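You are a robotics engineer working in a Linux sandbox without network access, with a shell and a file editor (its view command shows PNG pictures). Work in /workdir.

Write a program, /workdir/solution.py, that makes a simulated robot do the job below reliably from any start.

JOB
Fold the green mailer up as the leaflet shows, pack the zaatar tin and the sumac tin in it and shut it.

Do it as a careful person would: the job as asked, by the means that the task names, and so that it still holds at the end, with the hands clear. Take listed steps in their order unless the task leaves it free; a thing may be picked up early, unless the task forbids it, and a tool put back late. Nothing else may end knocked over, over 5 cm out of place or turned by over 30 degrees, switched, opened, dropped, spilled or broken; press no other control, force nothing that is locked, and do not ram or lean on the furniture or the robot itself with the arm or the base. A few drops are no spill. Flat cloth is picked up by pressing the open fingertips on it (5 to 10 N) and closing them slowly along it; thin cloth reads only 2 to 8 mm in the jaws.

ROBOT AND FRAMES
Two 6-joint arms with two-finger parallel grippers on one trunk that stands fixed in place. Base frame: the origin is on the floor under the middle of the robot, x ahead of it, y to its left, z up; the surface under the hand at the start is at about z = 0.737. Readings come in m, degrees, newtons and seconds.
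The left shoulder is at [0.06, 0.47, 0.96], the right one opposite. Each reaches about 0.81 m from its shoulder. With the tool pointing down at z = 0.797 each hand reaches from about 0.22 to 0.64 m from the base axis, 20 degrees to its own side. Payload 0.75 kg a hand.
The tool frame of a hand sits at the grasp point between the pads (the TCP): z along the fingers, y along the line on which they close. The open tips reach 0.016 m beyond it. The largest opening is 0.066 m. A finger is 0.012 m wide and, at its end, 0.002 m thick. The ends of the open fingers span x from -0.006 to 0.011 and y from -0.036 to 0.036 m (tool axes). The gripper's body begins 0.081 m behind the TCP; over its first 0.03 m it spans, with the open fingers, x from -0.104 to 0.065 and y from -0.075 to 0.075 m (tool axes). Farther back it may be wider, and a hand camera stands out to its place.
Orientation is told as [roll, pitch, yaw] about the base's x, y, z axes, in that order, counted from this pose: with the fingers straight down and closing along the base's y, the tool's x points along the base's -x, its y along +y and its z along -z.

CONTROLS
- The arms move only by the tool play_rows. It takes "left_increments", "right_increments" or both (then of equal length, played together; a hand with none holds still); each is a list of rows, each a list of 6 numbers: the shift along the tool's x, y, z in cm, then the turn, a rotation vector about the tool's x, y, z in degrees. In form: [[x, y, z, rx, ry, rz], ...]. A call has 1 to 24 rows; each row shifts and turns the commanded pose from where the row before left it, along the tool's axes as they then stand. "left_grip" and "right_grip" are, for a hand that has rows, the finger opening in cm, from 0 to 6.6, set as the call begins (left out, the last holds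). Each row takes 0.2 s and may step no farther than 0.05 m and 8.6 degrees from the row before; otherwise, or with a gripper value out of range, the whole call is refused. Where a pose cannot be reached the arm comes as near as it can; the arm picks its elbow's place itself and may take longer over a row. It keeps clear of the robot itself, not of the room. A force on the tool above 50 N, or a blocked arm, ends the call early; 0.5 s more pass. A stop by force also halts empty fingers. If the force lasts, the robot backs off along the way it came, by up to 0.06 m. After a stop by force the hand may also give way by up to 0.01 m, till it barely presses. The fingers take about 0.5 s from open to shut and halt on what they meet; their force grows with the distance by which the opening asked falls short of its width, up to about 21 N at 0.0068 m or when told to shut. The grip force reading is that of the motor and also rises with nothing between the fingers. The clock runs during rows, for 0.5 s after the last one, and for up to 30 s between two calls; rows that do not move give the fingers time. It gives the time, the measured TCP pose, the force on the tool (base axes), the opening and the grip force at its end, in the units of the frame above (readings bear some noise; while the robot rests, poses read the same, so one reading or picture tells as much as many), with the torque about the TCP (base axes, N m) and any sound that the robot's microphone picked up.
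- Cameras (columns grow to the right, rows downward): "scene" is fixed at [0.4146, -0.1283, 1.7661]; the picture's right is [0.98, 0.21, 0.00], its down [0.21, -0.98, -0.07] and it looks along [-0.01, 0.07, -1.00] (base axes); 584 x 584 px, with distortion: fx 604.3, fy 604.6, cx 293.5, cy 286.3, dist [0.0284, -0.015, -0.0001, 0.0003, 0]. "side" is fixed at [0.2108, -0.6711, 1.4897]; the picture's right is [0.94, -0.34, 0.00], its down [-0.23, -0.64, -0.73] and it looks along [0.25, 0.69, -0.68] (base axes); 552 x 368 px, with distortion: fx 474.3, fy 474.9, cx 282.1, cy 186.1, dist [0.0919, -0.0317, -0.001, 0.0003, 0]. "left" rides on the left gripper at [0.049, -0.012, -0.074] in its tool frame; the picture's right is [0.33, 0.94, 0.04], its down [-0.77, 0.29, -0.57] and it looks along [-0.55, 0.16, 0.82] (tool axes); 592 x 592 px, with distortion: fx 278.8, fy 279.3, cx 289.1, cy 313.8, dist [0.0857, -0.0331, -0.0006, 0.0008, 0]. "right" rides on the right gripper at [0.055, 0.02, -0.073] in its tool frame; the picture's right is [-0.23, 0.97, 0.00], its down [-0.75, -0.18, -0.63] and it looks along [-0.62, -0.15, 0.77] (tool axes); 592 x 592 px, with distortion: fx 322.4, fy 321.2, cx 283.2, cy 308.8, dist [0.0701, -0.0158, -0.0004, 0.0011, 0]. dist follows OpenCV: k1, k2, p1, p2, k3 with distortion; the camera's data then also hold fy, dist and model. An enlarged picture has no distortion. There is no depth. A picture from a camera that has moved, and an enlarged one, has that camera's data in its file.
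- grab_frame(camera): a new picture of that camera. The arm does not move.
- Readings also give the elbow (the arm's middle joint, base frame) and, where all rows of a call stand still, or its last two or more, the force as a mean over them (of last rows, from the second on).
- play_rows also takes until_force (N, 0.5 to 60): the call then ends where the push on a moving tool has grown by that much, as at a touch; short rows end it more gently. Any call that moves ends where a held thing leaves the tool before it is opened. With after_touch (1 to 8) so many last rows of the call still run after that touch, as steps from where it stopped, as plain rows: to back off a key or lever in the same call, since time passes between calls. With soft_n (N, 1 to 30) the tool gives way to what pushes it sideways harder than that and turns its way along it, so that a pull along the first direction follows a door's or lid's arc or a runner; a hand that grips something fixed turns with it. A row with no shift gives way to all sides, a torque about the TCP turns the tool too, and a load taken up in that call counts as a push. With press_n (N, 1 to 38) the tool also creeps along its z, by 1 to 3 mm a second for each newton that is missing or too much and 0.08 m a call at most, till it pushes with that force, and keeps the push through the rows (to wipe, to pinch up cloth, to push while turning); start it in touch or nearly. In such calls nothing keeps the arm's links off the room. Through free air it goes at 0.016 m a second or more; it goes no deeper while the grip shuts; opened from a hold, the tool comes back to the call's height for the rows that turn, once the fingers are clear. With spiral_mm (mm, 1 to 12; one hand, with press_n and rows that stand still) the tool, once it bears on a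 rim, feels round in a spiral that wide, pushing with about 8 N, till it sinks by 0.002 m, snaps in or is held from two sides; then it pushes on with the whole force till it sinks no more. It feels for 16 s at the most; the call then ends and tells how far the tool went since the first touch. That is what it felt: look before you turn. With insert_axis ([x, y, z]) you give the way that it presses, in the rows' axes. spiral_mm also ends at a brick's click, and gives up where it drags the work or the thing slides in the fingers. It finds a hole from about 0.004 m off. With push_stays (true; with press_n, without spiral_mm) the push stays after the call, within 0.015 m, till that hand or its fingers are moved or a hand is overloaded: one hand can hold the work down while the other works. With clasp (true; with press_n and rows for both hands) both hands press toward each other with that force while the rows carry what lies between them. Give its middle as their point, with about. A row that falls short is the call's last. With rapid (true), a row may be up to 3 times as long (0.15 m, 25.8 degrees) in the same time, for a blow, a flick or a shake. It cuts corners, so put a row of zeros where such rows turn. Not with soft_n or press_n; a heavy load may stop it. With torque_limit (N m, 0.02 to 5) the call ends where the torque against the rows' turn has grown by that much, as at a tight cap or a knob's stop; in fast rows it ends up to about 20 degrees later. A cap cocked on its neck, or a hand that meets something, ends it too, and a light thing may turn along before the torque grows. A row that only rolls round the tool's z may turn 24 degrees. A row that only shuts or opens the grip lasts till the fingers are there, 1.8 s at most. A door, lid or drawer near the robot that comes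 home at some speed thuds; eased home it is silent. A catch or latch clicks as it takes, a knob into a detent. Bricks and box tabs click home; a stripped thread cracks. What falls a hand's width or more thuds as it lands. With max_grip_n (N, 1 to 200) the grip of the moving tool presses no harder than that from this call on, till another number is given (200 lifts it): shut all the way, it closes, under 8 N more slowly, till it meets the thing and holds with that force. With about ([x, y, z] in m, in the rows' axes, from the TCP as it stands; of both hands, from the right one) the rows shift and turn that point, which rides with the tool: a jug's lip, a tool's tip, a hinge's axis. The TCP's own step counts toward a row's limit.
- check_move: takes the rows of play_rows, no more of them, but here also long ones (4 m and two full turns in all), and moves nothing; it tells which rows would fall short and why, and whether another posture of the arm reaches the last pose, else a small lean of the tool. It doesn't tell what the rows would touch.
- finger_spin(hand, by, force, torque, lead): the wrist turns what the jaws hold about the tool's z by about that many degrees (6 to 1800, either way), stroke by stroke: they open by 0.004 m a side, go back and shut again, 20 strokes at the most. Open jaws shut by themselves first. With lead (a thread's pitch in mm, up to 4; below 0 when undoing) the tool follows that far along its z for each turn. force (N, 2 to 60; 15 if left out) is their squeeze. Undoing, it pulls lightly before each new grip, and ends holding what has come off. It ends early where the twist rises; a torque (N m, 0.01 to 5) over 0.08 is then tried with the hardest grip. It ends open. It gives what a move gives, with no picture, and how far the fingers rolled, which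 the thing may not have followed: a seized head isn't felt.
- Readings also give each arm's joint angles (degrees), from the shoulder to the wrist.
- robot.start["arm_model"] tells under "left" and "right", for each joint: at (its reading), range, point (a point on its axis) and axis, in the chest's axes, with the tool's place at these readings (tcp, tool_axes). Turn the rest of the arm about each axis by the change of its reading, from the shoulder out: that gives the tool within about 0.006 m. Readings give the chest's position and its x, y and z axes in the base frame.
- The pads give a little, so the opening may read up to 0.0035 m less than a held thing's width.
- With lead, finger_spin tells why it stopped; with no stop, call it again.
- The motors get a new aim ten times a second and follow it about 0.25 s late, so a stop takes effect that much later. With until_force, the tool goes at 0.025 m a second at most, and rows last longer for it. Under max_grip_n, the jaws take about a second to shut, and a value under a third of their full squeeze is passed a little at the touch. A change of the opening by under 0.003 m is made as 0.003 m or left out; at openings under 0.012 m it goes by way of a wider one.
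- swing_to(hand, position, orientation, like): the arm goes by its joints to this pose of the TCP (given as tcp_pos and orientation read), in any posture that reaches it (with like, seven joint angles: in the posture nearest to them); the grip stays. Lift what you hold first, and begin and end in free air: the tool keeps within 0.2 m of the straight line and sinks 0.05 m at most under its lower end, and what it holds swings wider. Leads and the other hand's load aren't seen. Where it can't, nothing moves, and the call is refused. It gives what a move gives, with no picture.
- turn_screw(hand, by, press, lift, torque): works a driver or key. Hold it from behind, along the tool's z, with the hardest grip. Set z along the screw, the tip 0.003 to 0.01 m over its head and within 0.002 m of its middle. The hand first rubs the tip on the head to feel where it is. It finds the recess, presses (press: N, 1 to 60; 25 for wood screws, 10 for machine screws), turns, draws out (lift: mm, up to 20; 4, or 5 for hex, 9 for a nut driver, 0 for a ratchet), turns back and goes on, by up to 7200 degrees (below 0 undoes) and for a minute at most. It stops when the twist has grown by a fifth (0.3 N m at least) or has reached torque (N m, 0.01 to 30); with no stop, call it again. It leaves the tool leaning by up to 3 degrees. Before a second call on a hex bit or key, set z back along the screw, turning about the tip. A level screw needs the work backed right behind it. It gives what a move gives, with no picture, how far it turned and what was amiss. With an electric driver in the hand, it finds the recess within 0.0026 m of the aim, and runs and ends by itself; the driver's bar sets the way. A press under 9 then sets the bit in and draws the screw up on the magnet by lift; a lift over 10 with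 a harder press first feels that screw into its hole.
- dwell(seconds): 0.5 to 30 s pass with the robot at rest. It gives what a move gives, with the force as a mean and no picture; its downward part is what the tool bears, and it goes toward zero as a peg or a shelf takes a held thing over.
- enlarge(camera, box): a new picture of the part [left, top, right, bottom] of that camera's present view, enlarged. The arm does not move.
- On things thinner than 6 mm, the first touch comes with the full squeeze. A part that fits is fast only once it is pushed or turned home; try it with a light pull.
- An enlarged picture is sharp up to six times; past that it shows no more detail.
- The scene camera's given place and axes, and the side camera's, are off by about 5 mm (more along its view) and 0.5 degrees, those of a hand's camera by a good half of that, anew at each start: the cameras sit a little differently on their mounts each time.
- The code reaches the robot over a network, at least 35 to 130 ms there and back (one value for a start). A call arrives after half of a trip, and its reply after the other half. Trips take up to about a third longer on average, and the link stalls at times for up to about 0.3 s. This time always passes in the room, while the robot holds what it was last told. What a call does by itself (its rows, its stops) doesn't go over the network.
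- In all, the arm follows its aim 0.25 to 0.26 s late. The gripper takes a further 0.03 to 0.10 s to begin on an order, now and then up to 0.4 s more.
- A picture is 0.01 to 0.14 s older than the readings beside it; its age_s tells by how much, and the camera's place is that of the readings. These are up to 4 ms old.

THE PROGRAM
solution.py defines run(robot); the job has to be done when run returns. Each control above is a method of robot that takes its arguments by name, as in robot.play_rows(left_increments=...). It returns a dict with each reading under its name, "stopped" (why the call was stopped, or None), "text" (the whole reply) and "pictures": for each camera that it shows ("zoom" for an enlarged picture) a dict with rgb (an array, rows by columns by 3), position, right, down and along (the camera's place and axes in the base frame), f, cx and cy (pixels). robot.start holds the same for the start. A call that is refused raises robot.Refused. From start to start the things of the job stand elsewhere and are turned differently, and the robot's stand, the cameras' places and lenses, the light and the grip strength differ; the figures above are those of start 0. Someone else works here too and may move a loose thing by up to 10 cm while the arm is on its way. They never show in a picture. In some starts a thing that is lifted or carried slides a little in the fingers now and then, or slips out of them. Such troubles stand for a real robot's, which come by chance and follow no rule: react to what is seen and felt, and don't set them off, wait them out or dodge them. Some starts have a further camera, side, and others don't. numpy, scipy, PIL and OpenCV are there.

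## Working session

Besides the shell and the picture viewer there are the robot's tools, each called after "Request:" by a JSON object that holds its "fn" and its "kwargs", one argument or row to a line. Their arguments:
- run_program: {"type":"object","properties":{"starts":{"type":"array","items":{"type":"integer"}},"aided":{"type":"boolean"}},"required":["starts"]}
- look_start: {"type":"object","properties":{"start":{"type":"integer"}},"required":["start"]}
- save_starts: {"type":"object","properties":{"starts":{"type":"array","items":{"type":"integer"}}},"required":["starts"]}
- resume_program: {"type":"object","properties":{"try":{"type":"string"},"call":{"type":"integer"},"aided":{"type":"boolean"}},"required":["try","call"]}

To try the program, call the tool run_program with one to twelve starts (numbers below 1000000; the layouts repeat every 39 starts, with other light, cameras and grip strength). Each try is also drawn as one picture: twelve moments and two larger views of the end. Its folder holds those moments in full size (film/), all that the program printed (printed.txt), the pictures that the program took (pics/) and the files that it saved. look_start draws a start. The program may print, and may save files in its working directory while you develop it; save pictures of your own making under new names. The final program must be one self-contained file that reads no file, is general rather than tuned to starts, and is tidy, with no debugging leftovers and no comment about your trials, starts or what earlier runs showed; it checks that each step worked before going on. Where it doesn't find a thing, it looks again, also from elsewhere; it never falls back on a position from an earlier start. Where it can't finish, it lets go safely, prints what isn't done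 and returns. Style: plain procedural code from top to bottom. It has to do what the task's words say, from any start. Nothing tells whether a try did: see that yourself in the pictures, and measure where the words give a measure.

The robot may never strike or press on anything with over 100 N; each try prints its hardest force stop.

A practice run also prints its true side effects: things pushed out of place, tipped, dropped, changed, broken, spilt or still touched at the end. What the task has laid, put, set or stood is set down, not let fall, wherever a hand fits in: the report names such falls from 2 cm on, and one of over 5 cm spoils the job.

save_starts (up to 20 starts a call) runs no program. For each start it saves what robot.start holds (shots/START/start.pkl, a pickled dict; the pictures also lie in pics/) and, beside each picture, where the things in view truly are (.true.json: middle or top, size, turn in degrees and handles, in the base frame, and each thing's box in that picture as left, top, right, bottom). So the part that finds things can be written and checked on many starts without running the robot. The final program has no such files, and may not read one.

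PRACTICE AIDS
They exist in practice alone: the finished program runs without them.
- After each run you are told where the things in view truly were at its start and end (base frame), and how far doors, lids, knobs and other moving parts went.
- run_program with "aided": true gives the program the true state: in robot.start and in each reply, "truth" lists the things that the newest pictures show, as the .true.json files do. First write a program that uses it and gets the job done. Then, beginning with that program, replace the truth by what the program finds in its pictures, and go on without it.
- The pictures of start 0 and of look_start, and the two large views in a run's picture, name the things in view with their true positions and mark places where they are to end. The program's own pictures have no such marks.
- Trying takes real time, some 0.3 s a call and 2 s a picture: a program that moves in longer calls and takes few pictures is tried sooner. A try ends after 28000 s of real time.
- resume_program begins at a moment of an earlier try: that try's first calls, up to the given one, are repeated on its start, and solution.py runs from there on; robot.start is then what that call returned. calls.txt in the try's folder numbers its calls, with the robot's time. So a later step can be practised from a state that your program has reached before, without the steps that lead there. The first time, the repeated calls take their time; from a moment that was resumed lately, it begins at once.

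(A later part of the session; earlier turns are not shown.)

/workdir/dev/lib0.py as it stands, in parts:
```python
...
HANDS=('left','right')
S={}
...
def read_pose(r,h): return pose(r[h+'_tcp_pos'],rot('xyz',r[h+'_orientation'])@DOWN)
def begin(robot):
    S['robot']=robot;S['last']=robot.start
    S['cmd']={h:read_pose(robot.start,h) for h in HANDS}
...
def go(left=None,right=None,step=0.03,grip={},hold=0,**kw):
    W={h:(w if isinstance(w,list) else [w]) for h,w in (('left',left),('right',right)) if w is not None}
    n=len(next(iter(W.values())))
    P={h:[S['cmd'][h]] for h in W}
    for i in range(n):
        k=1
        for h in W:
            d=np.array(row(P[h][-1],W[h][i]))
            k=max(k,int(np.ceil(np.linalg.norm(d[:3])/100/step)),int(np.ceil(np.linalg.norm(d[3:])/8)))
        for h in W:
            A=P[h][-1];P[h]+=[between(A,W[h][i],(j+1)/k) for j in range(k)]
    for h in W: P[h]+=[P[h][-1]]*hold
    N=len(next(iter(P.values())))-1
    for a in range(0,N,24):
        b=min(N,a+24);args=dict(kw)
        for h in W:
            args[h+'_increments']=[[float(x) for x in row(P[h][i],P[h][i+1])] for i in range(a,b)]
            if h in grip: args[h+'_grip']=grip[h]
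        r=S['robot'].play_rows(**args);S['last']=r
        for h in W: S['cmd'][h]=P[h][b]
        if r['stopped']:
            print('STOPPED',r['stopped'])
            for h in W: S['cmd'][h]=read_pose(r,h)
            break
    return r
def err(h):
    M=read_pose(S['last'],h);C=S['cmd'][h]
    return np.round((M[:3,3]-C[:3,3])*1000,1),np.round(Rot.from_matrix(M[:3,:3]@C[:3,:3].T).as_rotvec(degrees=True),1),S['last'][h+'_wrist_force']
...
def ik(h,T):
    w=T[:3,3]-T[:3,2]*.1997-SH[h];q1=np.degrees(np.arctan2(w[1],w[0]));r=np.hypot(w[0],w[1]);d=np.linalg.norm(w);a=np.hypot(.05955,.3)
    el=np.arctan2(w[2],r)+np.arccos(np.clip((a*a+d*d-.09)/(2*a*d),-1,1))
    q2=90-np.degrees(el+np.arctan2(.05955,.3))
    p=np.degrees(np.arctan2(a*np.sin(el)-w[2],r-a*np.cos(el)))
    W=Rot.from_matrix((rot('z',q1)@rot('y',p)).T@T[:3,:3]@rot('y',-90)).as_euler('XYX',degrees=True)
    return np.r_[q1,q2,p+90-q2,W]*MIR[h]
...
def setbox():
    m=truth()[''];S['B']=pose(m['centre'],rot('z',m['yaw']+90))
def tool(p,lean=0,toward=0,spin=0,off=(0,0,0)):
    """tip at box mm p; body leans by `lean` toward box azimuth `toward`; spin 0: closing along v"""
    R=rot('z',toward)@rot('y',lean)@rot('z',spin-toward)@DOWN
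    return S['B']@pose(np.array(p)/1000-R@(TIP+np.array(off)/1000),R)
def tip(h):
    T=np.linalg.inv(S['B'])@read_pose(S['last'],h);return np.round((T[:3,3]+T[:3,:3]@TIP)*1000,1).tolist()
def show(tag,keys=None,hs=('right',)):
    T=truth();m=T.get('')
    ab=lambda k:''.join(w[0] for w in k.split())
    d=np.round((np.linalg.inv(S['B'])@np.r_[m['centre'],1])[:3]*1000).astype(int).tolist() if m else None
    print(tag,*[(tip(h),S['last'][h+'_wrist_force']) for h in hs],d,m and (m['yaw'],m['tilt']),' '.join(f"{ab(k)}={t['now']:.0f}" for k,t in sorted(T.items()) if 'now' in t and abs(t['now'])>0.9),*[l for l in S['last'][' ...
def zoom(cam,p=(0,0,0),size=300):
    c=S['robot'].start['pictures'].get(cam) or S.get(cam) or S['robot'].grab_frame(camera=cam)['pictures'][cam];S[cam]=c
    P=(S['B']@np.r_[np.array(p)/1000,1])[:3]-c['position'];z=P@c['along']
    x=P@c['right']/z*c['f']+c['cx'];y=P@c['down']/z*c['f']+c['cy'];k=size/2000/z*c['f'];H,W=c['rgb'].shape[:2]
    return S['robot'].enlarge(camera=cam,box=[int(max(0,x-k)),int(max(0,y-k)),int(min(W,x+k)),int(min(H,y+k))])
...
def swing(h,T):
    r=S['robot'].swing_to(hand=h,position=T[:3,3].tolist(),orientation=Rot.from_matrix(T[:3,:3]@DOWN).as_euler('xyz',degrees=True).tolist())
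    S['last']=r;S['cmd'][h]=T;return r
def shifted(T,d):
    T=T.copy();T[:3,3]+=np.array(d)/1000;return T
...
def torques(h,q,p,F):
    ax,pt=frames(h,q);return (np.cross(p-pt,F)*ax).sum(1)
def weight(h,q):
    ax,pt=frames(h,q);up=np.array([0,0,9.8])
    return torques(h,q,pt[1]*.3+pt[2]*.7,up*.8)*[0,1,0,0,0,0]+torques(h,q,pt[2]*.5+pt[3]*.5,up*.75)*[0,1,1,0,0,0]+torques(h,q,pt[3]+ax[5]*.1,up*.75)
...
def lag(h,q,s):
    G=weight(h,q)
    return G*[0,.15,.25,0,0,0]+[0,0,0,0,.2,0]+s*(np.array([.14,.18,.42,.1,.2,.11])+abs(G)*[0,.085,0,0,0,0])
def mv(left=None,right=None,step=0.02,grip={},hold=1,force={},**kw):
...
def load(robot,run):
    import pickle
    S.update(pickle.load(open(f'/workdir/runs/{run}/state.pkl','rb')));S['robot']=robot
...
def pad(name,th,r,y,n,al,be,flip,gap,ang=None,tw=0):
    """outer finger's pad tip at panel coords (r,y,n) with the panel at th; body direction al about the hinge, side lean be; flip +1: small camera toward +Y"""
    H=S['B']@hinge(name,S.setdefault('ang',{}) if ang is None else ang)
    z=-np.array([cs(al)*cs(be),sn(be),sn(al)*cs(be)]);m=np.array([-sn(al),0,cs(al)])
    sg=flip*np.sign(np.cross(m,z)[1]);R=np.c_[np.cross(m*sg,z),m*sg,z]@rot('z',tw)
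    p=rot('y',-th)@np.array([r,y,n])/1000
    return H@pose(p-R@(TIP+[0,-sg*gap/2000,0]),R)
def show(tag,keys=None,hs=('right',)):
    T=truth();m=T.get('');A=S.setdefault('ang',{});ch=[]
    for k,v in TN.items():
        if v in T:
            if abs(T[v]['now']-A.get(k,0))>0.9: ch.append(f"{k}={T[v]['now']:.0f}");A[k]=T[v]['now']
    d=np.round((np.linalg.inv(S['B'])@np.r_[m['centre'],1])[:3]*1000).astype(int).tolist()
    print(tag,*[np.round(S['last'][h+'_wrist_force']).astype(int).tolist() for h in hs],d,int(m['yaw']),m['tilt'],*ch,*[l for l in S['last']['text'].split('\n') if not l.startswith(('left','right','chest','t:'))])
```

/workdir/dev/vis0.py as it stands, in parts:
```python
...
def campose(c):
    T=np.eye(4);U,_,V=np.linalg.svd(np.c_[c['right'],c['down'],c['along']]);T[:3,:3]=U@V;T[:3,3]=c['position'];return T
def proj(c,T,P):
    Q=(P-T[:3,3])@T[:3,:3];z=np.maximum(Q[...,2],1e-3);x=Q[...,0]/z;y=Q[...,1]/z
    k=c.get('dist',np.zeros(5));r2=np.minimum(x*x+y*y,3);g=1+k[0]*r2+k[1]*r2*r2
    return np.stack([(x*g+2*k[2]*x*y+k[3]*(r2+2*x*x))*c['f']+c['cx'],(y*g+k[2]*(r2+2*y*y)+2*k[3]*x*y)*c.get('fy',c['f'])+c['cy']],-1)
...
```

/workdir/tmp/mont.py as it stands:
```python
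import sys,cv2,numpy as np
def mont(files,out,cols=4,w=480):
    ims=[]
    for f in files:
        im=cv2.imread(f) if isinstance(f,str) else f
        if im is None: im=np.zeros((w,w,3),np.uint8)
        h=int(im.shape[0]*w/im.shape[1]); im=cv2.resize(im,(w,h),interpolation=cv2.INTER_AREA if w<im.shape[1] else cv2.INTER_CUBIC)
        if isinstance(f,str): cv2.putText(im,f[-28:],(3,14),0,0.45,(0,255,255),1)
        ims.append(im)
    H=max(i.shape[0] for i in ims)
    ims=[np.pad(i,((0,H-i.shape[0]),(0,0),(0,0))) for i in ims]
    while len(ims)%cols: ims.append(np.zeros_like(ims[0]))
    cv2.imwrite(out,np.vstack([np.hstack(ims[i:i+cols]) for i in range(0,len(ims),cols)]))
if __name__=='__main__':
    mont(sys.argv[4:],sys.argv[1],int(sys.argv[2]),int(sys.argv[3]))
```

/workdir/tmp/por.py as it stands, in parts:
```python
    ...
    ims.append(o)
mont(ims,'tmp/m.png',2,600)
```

```bash
cd /workdir && python - <<'E'
import pickle,sys
sys.path[:0]=['dev']
from lib0 import *
np.set_printoptions(suppress=True,precision=2,linewidth=200)
S.update(pickle.load(open('runs/013_start32/state.pkl','rb')))
h='left'
qc=ik(h,S['cmd'][h]);qr=ik(h,read_pose(S['last'],h));qa=ik(h,S['aim'][h])
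print(qc,qr,qa,qc-qr,qc-qa,lag(h,qa,np.zeros(6)),weight(h,qa),torques(h,qa,S['aim'][h][:3,3],np.array([0,0,-25.])),sep='\n')
E
cat runs/012_start32/printed.txt runs/011_start32/printed.txt; cat dev/e4.py
```

```text
[ 55.76  45.38  86.82  22.77  32.11 -52.22]
[ 55.83  41.23  88.33  20.08  36.12 -48.85]
[ 55.76  43.33  86.42  25.71  31.31 -52.11]
[-0.06  4.15 -1.51  2.69 -4.   -3.37]
[ 0.    2.06  0.4  -2.94  0.8  -0.11]
[ 0.   -1.1  -0.57  0.    0.2   0.  ]
[ 0.   -7.31 -2.28 -0.13  0.19 -0.  ]
[ 0.   13.78  7.55 -0.87  1.3   0.  ]
down ([0.7, -191.3, 8.4], [-2.8, -1.6, 3.2]) [1, -1, 0] (-88.0, 0) 
push ([1.9, -183.5, 8.8], [-3.1, -11.1, 2.9]) [1, 1, 0] (-88.0, 0) 
5 ([0.9, -183.2, 13.8], [3.1, -8.1, -4.3]) [1, 1, 0] (-88.0, 0) riw=1 row=2 rwt=1
10 ([2.3, -181.8, 21.3], [-0.4, -9.7, -3.8]) [1, 2, 0] (-88.0, 0) riw=5 row=1 rwt=5
15 ([2.8, -179.2, 28.1], [1.4, -9.6, -1.9]) [1, 2, 0] (-87.0, 0) riw=10 rwt=10
20 ([2.5, -177.0, 34.0], [-0.4, -9.6, -3.3]) [1, 2, 0] (-87.0, 0) riw=14 rwt=14
25 ([2.9, -174.5, 38.2], [-0.6, -10.1, -2.9]) [1, 2, 0] (-87.0, 0) riw=17 rwt=15
30 ([2.6, -169.7, 45.0], [-0.4, -8.6, -1.2]) [1, 2, 0] (-87.0, 0) riw=26 rwt=16
35 ([2.6, -165.2, 50.1], [-0.9, -6.2, -0.5]) [1, 2, 0] (-87.0, 0) riw=33 rwt=16
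40 ([2.5, -159.7, 54.4], [0.0, -5.8, -1.0]) [1, 2, 0] (-87.0, 0) riw=41 rwt=16
50 ([-2.4, -145.3, 59.8], [-0.5, 0.3, -4.9]) [1, 2, 0] (-88.0, 0) riw=21 rwt=2
off ([0.5, -190.9, 88.2], [5.5, 3.1, -3.4]) [1, 2, 0] (-88.0, 0) riw=21 rwt=2
STOPPED stopped in row 5 (left hand): the force on the tool passed its limit at 52 N (the readings are from after the stop); the commanded pose is now the measured one
('at', 45) ([34.7, -186.8, 10.9], [3.0, 1.8, -2.2]) [16, 20, 0] (-82.0, 0) riw=22 rwt=2
off ([2.0, -199.0, 20.0], [2.7, 2.4, -5.2]) [1, 74, 0] (-86.0, 0) riw=22 row=1 rwt=5
('at', 70) ([4.1, -110.2, 42.2], [-0.6, 0.0, -5.1]) [1, 84, 1] (-86.0, 1) riw=30 row=6 rwt=8
off ([1.7, -199.1, 17.7], [3.9, 2.6, -4.6]) [0, 84, 0] (-86.0, 0) riw=22 rwt=4
('at', 90) ([4.3, -94.7, 46.3], [-3.1, -3.4, 3.6]) [0, 84, 0] (-86.0, 0) riw=22 rwt=4
off ([4.0, -198.4, 20.2], [5.0, 2.6, -5.6]) [0, 84, 0] (-86.0, 0) riw=22 rwt=4
('at', 110) ([3.5, -78.6, 44.7], [-3.1, -3.2, 2.1]) [0, 84, 0] (-86.0, 0) riw=22 rwt=4
off ([1.5, -198.3, 18.2], [4.1, 1.5, -6.2]) [0, 84, 0] (-86.0, 0) riw=22 rwt=4
('at', 130) ([3.7, -66.2, 38.7], [-2.4, -2.5, 2.1]) [0, 84, 0] (-86.0, 0) riw=22 rwt=4
off ([1.0, -198.0, 17.8], [3.2, 1.7, -5.3]) [0, 84, 0] (-86.0, 0) riw=22 rwt=4
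later ([1.0, -198.0, 17.8], [2.8, 1.4, -5.7]) [0, 84, 0] (-86.0, 0) riw=22 rwt=4
lean 10 4
down ([0.5, -187.1, 4.4], [-3.7, -3.1, 2.6]) [-1, 2, 0] (-88.0, 0) 
push ([1.6, -182.7, 6.7], [-1.3, -6.9, -3.7]) [-1, 3, 0] (-88.0, 0) 
3 ([0.3, -182.8, 6.5], [5.5, -1.2, -5.1]) [-1, 3, 0] (-88.0, 0) 
6 ([0.1, -182.8, 10.0], [5.2, -0.8, -5.6]) [-1, 3, 0] (-88.0, 0) row=2 rwt=1
12 ([-0.4, -174.8, 18.6], [-0.6, 0.0, -4.8]) [-1, 3, 0] (-88.0, 0) rwt=1
off ([-0.5, -199.7, 21.5], [4.2, 3.8, -4.1]) [-1, 3, 0] (-88.0, 0) rwt=1
lean 10 10
down ([-1.4, -188.0, 2.9], [-0.6, -1.1, 4.4]) [-1, 3, 0] (-88.0, 0) rwt=1
push ([1.7, -178.3, 6.4], [-1.2, -9.5, -5.0]) [0, 6, 0] (-88.0, 0) row=2 rwt=1
3 ([0.2, -178.1, 7.9], [4.6, -5.2, -5.5]) [0, 7, 0] (-88.0, 0) row=2 rwt=1
6 ([-0.2, -177.9, 11.1], [3.2, -5.3, -5.0]) [0, 7, 0] (-88.0, 0) riw=2 row=3 rwt=2
12 ([-0.8, -177.3, 18.4], [3.0, -4.9, -5.6]) [0, 7, 0] (-88.0, 0) riw=4 row=5 rwt=4
off ([0.8, -199.1, 22.1], [5.0, 2.1, -5.0]) [0, 7, 0] (-88.0, 0) 
lean 30 5
down ([2.5, -189.7, 14.2], [-2.8, -2.5, 3.5]) [0, 7, 0] (-88.0, 0) 
push ([1.5, -179.7, 15.4], [-3.3, -2.6, 2.7]) [0, 7, 0] (-88.0, 0) 
3 ([0.2, -179.7, 18.2], [4.9, 1.6, -5.2]) [0, 7, 0] (-88.0, 0) 
6 ([0.1, -179.7, 21.3], [3.6, 2.1, -4.6]) [0, 7, 0] (-88.0, 0) 
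12 ([0.1, -179.4, 26.9], [4.8, 2.0, -5.1]) [0, 7, 0] (-88.0, 0) 
off ([0.4, -201.9, 30.3], [5.2, 2.4, -5.3]) [0, 7, 0] (-88.0, 0) 
lean 55 5
down ([1.8, -196.6, 22.7], [-4.6, -2.6, 7.1]) [0, 7, 0] (-88.0, 0) 
push ([-0.8, -188.4, 23.3], [3.5, -0.6, -4.4]) [0, 7, 0] (-88.0, 0) 
3 ([-1.4, -188.5, 25.4], [2.0, -0.5, -5.8]) [0, 7, 0] (-88.0, 0) 
6 ([-1.2, -188.8, 28.9], [2.2, 1.8, -6.9]) [0, 7, 0] (-88.0, 0) 
12 ([-2.0, -188.4, 33.5], [3.3, 0.9, -7.3]) [0, 7, 0] (-88.0, 0) 
off ([0.1, -210.9, 36.5], [3.5, 0.5, -6.2]) [0, 7, 0] (-88.0, 0) 
import pickle
def run(robot):
    begin(robot);setbox();D=[]
    rng=np.random.default_rng(0)
    def log(r,tag): D.append(({h:S['cmd'][h].copy() for h in HANDS},{k:v for k,v in r.items() if k not in('truth','text')},tag))
    P={'left':tool((130,185,0),20,115,0),'right':tool((60,-250,0),10,-120,0)}
    for h in HANDS: swing(h,shifted(P[h],(0,0,100)))
    for c in range(24):
        d=rng.uniform(-1,1,3)*[40,40,30]+[0,0,90]
        log(go(**{h:shifted(P[h],d) for h in HANDS},hold=2,grip={'left':0,'right':0},step=0.015),'free')
    go(**{h:shifted(P[h],(0,0,20)) for h in HANDS})
    for z in(10,6,4,2,0,-2,-4,-6,-8):
        log(go(**{h:shifted(P[h],(0,0,z)) for h in HANDS},hold=3,step=.005),'down');show(z,hs=HANDS)
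    for c in range(24):
        d=rng.uniform(-1,1,3)*[5,5,3]+[0,0,-7];R=rot('xyz',rng.normal(size=3)*.6)
        log(go(**{h:shifted(P[h],d)@pose([0,0,0],R) for h in HANDS},hold=4),'press')
    pickle.dump(D,open('log.pkl','wb'))
    go(**{h:shifted(P[h],(0,0,50)) for h in HANDS})
```

```bash
cd /workdir && python - <<'E'
s=open('dev/lib0.py').read()
s=s.replace("""        r=S['robot'].play_rows(**args);S['last']=r
""","""        if S.get('check'):
            c=S['robot'].check_move(**{k:v for k,v in args.items() if 'incre' in k})['text']
            if c!=S.get('okt'): print('CHECK',c[:400])
            S.setdefault('okt',c)
        r=S['robot'].play_rows(**args);S['last']=r
""")
open('dev/lib0.py','w').write(s)
E
cat > dev/e6.py <<'E'
def run(robot):
    begin(robot);setbox();S['check']=1
    L=lambda w:tool((15,55,w),25,90,-90)
    F=lambda th,r,n,al,y=-40*-1:pad('front',th,r,y,n,al,12,-1,30)
    swing('right',shifted(F(0,62,0,85),(30,-30,100)));swing('left',L(100));print(tip('left'),err('left'),S['last']['text'][:200])
    mv(left=L(10),right=F(0,62,10,85),grip={'left':6,'right':3});print(tip('left'),err('left'),err('right'))
    mv(left=L(3),right=F(0,61,-.5,85),step=0.003);print(tip('left'),err('left'))
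    mv(left=L(3),force={'left':(0,0,-25)});show('held',hs=HANDS);print(tip('left'),err('left'))
E
cat dev/lib0.py dev/e6.py > solution.py
```

```text
(no output)
```

Request:
{"fn": "run_program", "kwargs": {
  "starts": [32],
  "aided": true
}}

```text
start 32: the program ran to its end; ended at 9 s after 8 calls; force stops 0; side effects: none; picture: runs/014_start32/film.png
truly, at the start (base frame, m): green mailer middle [0.32, -0.071, 0.746], turned -88.0 degrees; zaatar tin middle [0.363, 0.271, 0.769], turned -41.0 degrees; green mailer inside top [0.324, -0.071, 0.747], turned -88.0 degrees; sumac tin middle [0.301, 0.223, 0.769], turned 101.0 degrees; narrow beech board middle [0.34, 0.245, 0.749], turned -74.0 degrees; green mailer left inner wall middle [0.314, 0.111, 0.746], turned to 0.0 degrees (shut 90.0, open 0.0); green mailer left wall top middle [0.315, 0.081, 0.746], turned to 0.0 degrees (shut 90.0, open 0.0); green mailer left back ear middle [0.402, 0.048, 0.746], turned to 0.0 degrees (shut 90.0, open 0.0); green mailer left outer wall middle [0.316, 0.05, 0.746], turned to -0.0 degrees (shut 90.0, open 0.0); green mailer front wall middle [0.234, -0.074, 0.746], turned to 0.0 degrees (shut 90.0, open 0.0); green mailer left lid wing middle [0.49, 0.037, 0.746], turned to 0.0 degrees (shut 90.0, open 0.0); green mailer left front ear middle [0.231, 0.042, 0.746], turned to -0.0 degrees (shut 90.0, open 0.0); green mailer back wall middle [0.407, -0.068, 0.746], turned to -0.0 degrees (shut 90.0, open 0.0); green mailer right front ear middle [0.239, -0.19, 0.746], turned to -0.0 degrees (shut 90.0, open 0.0); green mailer right outer wall middle [0.324, -0.192, 0.746], turned to -0.0 degrees (shut 90.0, open 0.0); green mailer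 right wall top middle [0.325, -0.223, 0.746], turned to 0.0 degrees (shut 90.0, open 0.0)
truly, at the end (base frame, m): green mailer middle [0.32, -0.071, 0.746], turned -88.0 degrees; zaatar tin middle [0.363, 0.271, 0.769], turned -41.0 degrees; green mailer inside top [0.324, -0.071, 0.747], turned -88.0 degrees; sumac tin middle [0.301, 0.223, 0.769], turned 101.0 degrees; green mailer left outer wall middle [0.316, 0.05, 0.746], turned to -0.0 degrees (shut 90.0, open 0.0); green mailer left wall top middle [0.315, 0.081, 0.746], turned to 0.0 degrees (shut 90.0, open 0.0); green mailer right front ear middle [0.239, -0.19, 0.746], turned to -0.0 degrees (shut 90.0, open 0.0); green mailer left back ear middle [0.402, 0.048, 0.746], turned to 0.0 degrees (shut 90.0, open 0.0); green mailer front wall middle [0.234, -0.074, 0.746], turned to 0.0 degrees (shut 90.0, open 0.0); green mailer left inner wall middle [0.314, 0.111, 0.746], turned to 0.0 degrees (shut 90.0, open 0.0); green mailer left front ear middle [0.231, 0.042, 0.746], turned to -0.0 degrees (shut 90.0, open 0.0); green mailer back wall middle [0.407, -0.068, 0.746], turned to -0.0 degrees (shut 90.0, open 0.0); green mailer right outer wall middle [0.324, -0.192, 0.746], turned to -0.0 degrees (shut 90.0, open 0.0); green mailer right wall top middle [0.325, -0.223, 0.746], turned to 0.0 degrees (shut 90.0, open 0.0); green mailer right inner wall middle [0.326, -0.253, 0.746], turned to 0.0 degrees (shut 90.0, open 0.0); green mailer left lid wing middle [0.49, 0.037, 0.746], turned to 0.0 degrees (shut 90.0, open 0.0)
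truly, parts that move: green mailer left inner wall turns from 90 (shut) to 0 (open) degrees: 0 at the start, 0 to 0 on the way, 0 at the end; green mailer left wall top turns from 90 (shut) to 0 (open) degrees: 0 at the start, 0 to 0 on the way, 0 at the end; green mailer left back ear turns from 90 (shut) to 0 (open) degrees: 0 at the start, 0 to 0 on the way, 0 at the end; green mailer left outer wall turns from 90 (shut) to 0 (open) degrees: -0 at the start, -0 to -0 on the way, -0 at the end; green mailer front wall turns from 90 (shut) to 0 (open) degrees: 0 at the start, 0 to 0 on the way, 0 at the end; green mailer left lid wing turns from 90 (shut) to 0 (open) degrees: 0 at the start, 0 to 0 on the way, 0 at the end; green mailer left front ear turns from 90 (shut) to 0 (open) degrees: -0 at the start, -0 to -0 on the way, -0 at the end; green mailer back wall turns from 90 (shut) to 0 (open) degrees: -0 at the start, -0 to -0 on the way, -0 at the end
[12.4, 61.3, 91.4] (array([-2.6,  5.8, -8.5]), array([1.4, 0.7, 0.2]), [-3.7, 5.0, 1.1]) t: 4.1
left_tcp_pos: [0.3303, -0.0052, 0.8531]
left_orientation: [-0.7, -23.6, -87.5]
left_wrist_force: [-3.7, 5.0, 1.1]
left_torque: [0.16, 0.06, -0.06]
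left_grip_width: 0.066
left_gripper_force: 0.0
CHECK right hand would fall short: row 3, 4, 5 (row 3: the arm would meet the robot's body; short by 0.016 m and 0.0 degrees; no clear posture reaches the last pose from here)
[14.7, 56.8, 43.3] (array([-4.3,  7.8, 25.1]), array([ 1.8,  0.8, -0.2]), [0.3, -1.4, 3.9]) (array([ 14.4, -26.6,  40.7]), array([-2.2,  0.8,  0.3]), [-0.4, 0.0, 2.4])
CHECK every row is in reach
[10.2, 62.9, 31.0] (array([-5.8,  9.2, 24.4]), array([1.7, 1. , 0. ]), [1.2, -2.0, 2.6])
CHECK every row is in reach
held [0, -1, 1] [0, 0, 3] [0, 0, 0] -88 0
[5.7, 76.9, 5.9] (array([-4.9,  6.3, 27.2]), array([ 1.3,  1. , -0. ]), [0.1, -1.3, 0.8])
```

```bash
cd /workdir
cat > tmp/top.py <<'E'
import pickle,sys,json
sys.path[:0]=['dev','tmp']
from vis0 import *
from mont import mont
ims=[]
for s in range(39):
    st=pickle.load(open(f'shots/{s}/start.pkl','rb'));c=st['pictures']['scene']
    tr=json.load(open(f'shots/{s}/pics/000_scene.true.json'))['things'];m=[t for t in tr if t['name']=='green mailer'][0]
    k=300;X,Y=np.meshgrid(.9-np.arange(int(.8*k))/k,.55-np.arange(int(1.25*k))/k,indexing='ij')
    p=proj(c,campose(c),np.stack([X,Y,X*0+m['centre'][2]],-1)).astype('f')
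    im=cv2.remap(c['rgb'][...,::-1],p[...,0],p[...,1],cv2.INTER_LINEAR);im=np.clip(im*(220/np.percentile(im,98)),0,255).astype('u1')
    cv2.drawMarker(im,(int(.55*k),int((.9-.38)*k)),(0,0,255),0,14,1);cv2.putText(im,str(s),(3,20),0,.7,(0,255,255),2);ims.append(im)
mont(ims[:20],'tmp/m.png',4,375);mont(ims[20:],'tmp/m2.png',4,375)
E
python tmp/top.py
```

```text
(no output)
```

View /workdir/tmp/m.png

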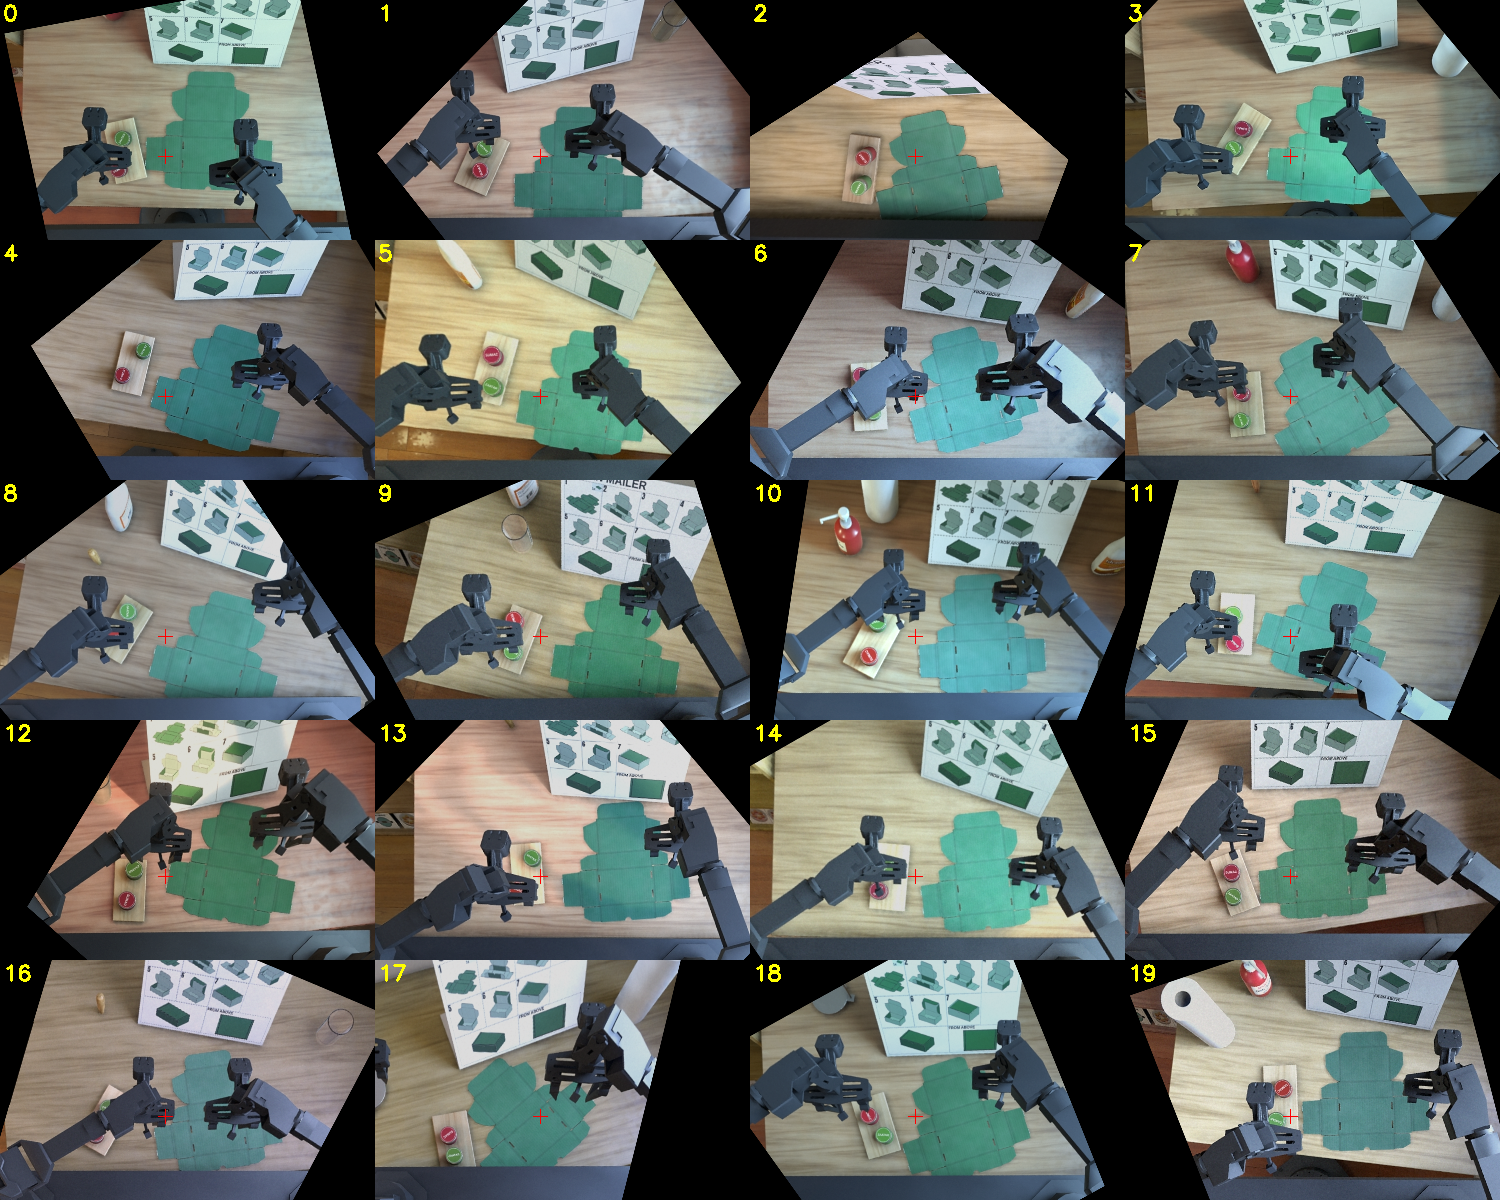

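View /workdir/tmp/m2.png

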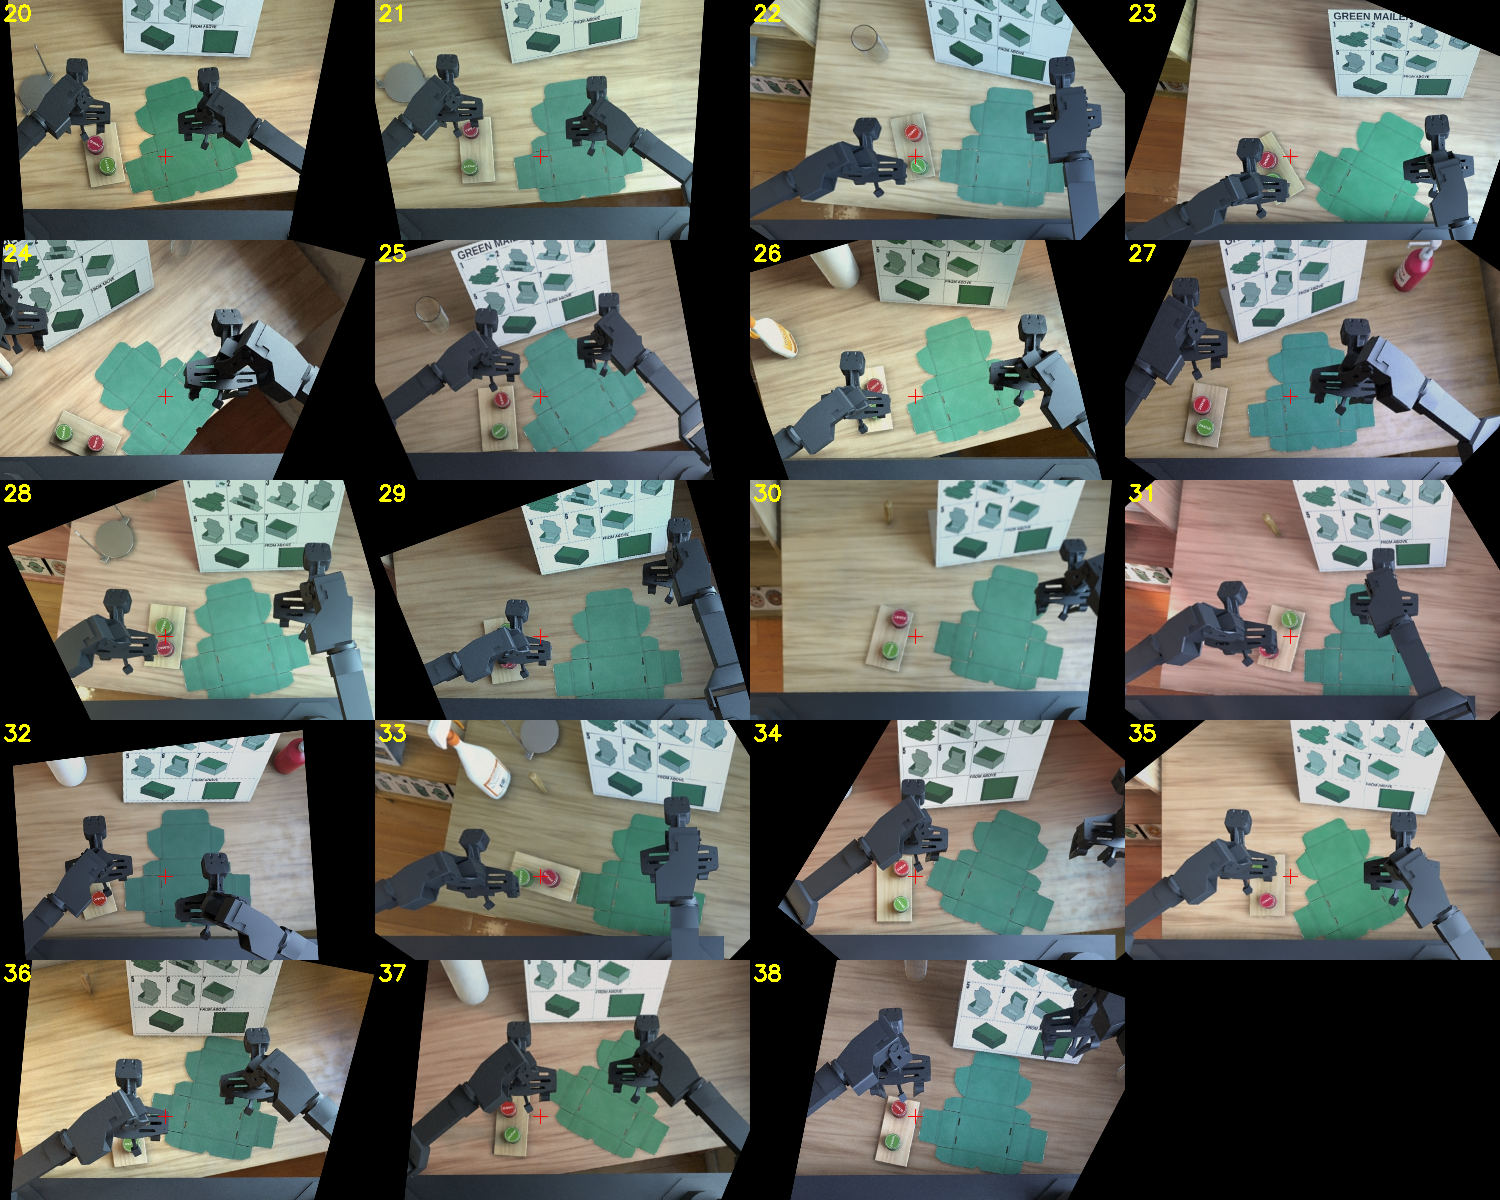

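```bash
cd /workdir && python tmp/k.py; sed -n '/^def run/,$p' runs/005_start0/solution.py; python -c "
import pickle
st=pickle.load(open('/workdir/shots/0/start.pkl','rb'));print({k:v for k,v in st['pictures']['left'].items() if k!='rgb'});print(list(st));print(st['arm_model']['left']['range'])"
```

```text
0 right 19 fk-read [0.7 0.6 0.7] rawpos [ 1.5 -2.  -1.8] [3.9 3.5 2.6]
   off+cam [0.7 0.9 1.1 1.  0.7 0.7] [-0.4  0.7 -1.1  0.1  1.9 -0.5 -2.1  2.4  1.2  0.1  0.  -0.5]
   +sag [0.6 0.7 1.3 1.2 0.8 0.7] [-0.4  0.4 -0.3  0.2  2.  -0.5 -2.3  2.3  1.5  0.1  0.  -0.5 -0.   0.5 -3.1 -2.   0.5  0. ]
   +base [0.5 0.7 0.9 0.9 0.4 0.4] [ 0.2  0.3 -0.7 -0.   1.7 -0.3 -2.2  2.5  2.7  0.1 -0.  -0.3 -0.7 -0.3  2.8  0.1  1.8 -1.3]
   all [0.6 0.5 1.1 0.8 0.5 0.5] [ 0.4 -0.  -0.1  0.   1.7 -0.3 -2.3  2.4  2.9  0.1 -0.  -0.3 -1.1 -2.   2.  -0.4  2.3 -2.3 -0.   0.4 -2.4 -2.  -0.8  0. ]
0 left 19 fk-read [0.4 0.5 0.6] rawpos [ 0.3 -2.6 -4.3] [1.9 3.  2.2]
   off+cam [0.5 0.8 0.5 1.  1.1 0.8] [ 0.6  0.8 -0.6 -2.3  0.1 -0.6 -0.9 -0.2  1.4  0.  -0.2  0.6]
   +sag [0.7 0.7 0.9 1.2 0.9 0.7] [ 0.6  0.9 -0.  -2.3  0.2 -0.6 -1.  -0.2  1.3  0.1 -0.2  0.6 -0.  -0.1 -1.9  0.  -2.9 -0. ]
   +base [0.6 0.9 0.7 0.8 0.7 0.5] [ 0.   0.8 -0.5 -2.1  0.1 -0.7 -1.  -0.2  1.1  0.1 -0.2  0.7  1.3 -0.7 -2.  -0.2 -1.9 -2.5]
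   all [0.5 0.7 0.8 0.8 0.8 0.5] [ 0.1  1.1 -0.3 -2.1  0.2 -0.6 -1.1 -0.2  1.2  0.1 -0.2  0.6  1.3 -0.2 -1.4 -0.1 -1.9 -2.4  0.  -0.2 -1.2  0.8 -1.7 -0. ]
19 right 21 fk-read [0.5 0.6 0.4] rawpos [0.3 3.  1.7] [1.8 2.7 1.9]
   off+cam [0.5 1.4 0.5 0.7 0.7 0.4] [ 1.1  0.4 -0.5 -2.3 -0.   2.5  1.6  0.1 -2.6  0.1 -0.1  2.5]
   +sag [0.6 1.2 0.5 0.6 0.6 0.4] [ 1.1  0.4 -0.8 -2.3  0.   2.5  1.6  0.1 -2.5  0.1 -0.1  2.5  0.  -0.1  1.3  4.3  0.2  0. ]
   +base [0.4 0.7 0.3 0.3 0.5 0.3] [ 1.7 -0.3 -0.5 -2.5  0.1  2.3  1.5 -0.  -2.7  0.1 -0.1  2.3 -2.8  0.4 -2.  -1.1  2.8 -5.2]
   all [0.3 0.8 0.3 0.3 0.5 0.3] [ 1.6 -0.3 -0.8 -2.5  0.1  2.3  1.6 -0.  -2.8  0.1 -0.1  2.3 -2.7  1.2 -1.9 -0.9  2.5 -4.5  0.   0.   1.4  1.3 -0.2 -0. ]
19 left 18 fk-read [0.6 0.5 0.6] rawpos [-0.7  0.9  2.5] [2.6 3.7 3.2]
   off+cam [1.  1.3 2.4 1.7 1.8 1.2] [-0.3 -0.   0.1  1.  -0.2  0.2 -0.5 -2.7 -4.3 -0.3 -0.5 -0.2]
   +sag [1.1 1.3 2.2 1.7 1.8 1.2] [-0.3  0.4 -0.7  1.  -0.3  0.2 -0.4 -2.7 -4.7 -0.3 -0.6 -0.2 -0.  -0.5  2.4 -0.9 -3.5  0. ]
   +base [0.8 1.7 2.1 2.2 0.5 1.1] [ 0.2 -0.7  0.5  0.8 -0.   0.2 -0.5 -2.8 -5.4 -0.2 -0.4 -0.2 -1.5 -4.  -2.6 -0.7  2.   1.8]
   all [0.9 1.8 1.5 1.8 0.5 1. ] [ 0.1 -1.2  0.3  0.8 -0.1  0.3 -0.6 -2.8 -5.6 -0.2 -0.5 -0.3 -1.2 -4.8 -3.2 -0.8  1.8  1.2 -0.   0.3  1.8  0.3 -4.4  0. ]
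def run(robot):
    begin(robot)
    m=[t for t in robot.start['truth'] if t['name']=='green mailer'][0]
    c=np.array(m['centre']);D=[]
    rng=np.random.default_rng(1)
    park={'left':pose([0.33,0.4,1.05],DOWN),'right':pose([0.33,-0.55,1.05],DOWN)}
    go(left=park['left'],right=park['right'],grip={'left':0,'right':0},step=0.045)
    D.append(('scene',None,None,robot.grab_frame(camera='scene')['pictures']['scene']))
    for h,sg in(('right',1),('left',-1)):
        for yaw in(-90,-45,0,45,90,135,180):
            for k in range(3):
                R=rot('z',yaw*sg)
                tilt=[(0,0),(30,0),(-25,15)][k]
                R=R@rot('x',tilt[0])@rot('y',tilt[1])@DOWN
                look=R@np.array([-0.3,0,1]);look/=-look[2]
                p=c+np.array([0.02,0,0])-look*0.11+np.r_[rng.uniform(-.02,.02,2),0]
                T=pose(p,R)
                r=go(**{h:T},step=0.04,hold=2,grip={h:6.6 if k else 0})
                pic=robot.grab_frame(camera=h)['pictures'][h]
                D.append((h,T,{k:v for k,v in r.items() if k!='truth'},pic))
        go(**{h:[pose(p+[0,0,0.1],rot('z',90*sg)@DOWN),park[h]]},step=0.045)
    # gripper portraits
    go(right=pose([0.36,-0.25,0.9],DOWN),left=pose([0.36,0.05,0.9],rot('z',-90)@rot('y',-55)@DOWN),hold=2,grip={'left':6.6,'right':6.6})
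    for yaw in(0,-90):
        r=go(right=pose([0.36,-0.25,0.9],rot('z',yaw)@DOWN),hold=2)
        D.append(('portrait',None,{k:v for k,v in r.items() if k!='truth'},robot.enlarge(camera='left',box=[170,290,370,490])['pictures']['zoom']))
    pickle.dump((m,robot.start['arm_model'],D),open('cal.pkl','wb'))
{'position': array([0.3492, 0.1086, 1.0407]), 'right': array([-0.3258,  0.9452, -0.0221]), 'down': array([0.7736, 0.28  , 0.5685]), 'along': array([ 0.5435,  0.1681, -0.8224]), 'f': 278.8, 'cx': 289.1, 'cy': 313.8, 'fy': 279.3, 'dist': array([ 0.0857, -0.0331, -0.0006,  0.0008,  0.    ]), 'model': 'radial', 'age_s': 0.071}
['stopped', 'text', 't', 'left_tcp_pos', 'left_orientation', 'left_wrist_force', 'left_torque', 'left_grip_width', 'left_gripper_force', 'left_joint angles', 'left_elbow', 'right_tcp_pos', 'right_orientation', 'right_wrist_force', 'right_torque', 'right_grip_width', 'right_gripper_force', 'right_joint angles', 'right_elbow', 'chest position', 'chest axes', 'pictures', 'arm_model']
[[-175.0, 175.0], [-104.0, 70.0], [0.0, 0.0], [2.0, 178.0], [-175.0, 175.0], [-105.0, 126.0], [-175.0, 175.0]]
```

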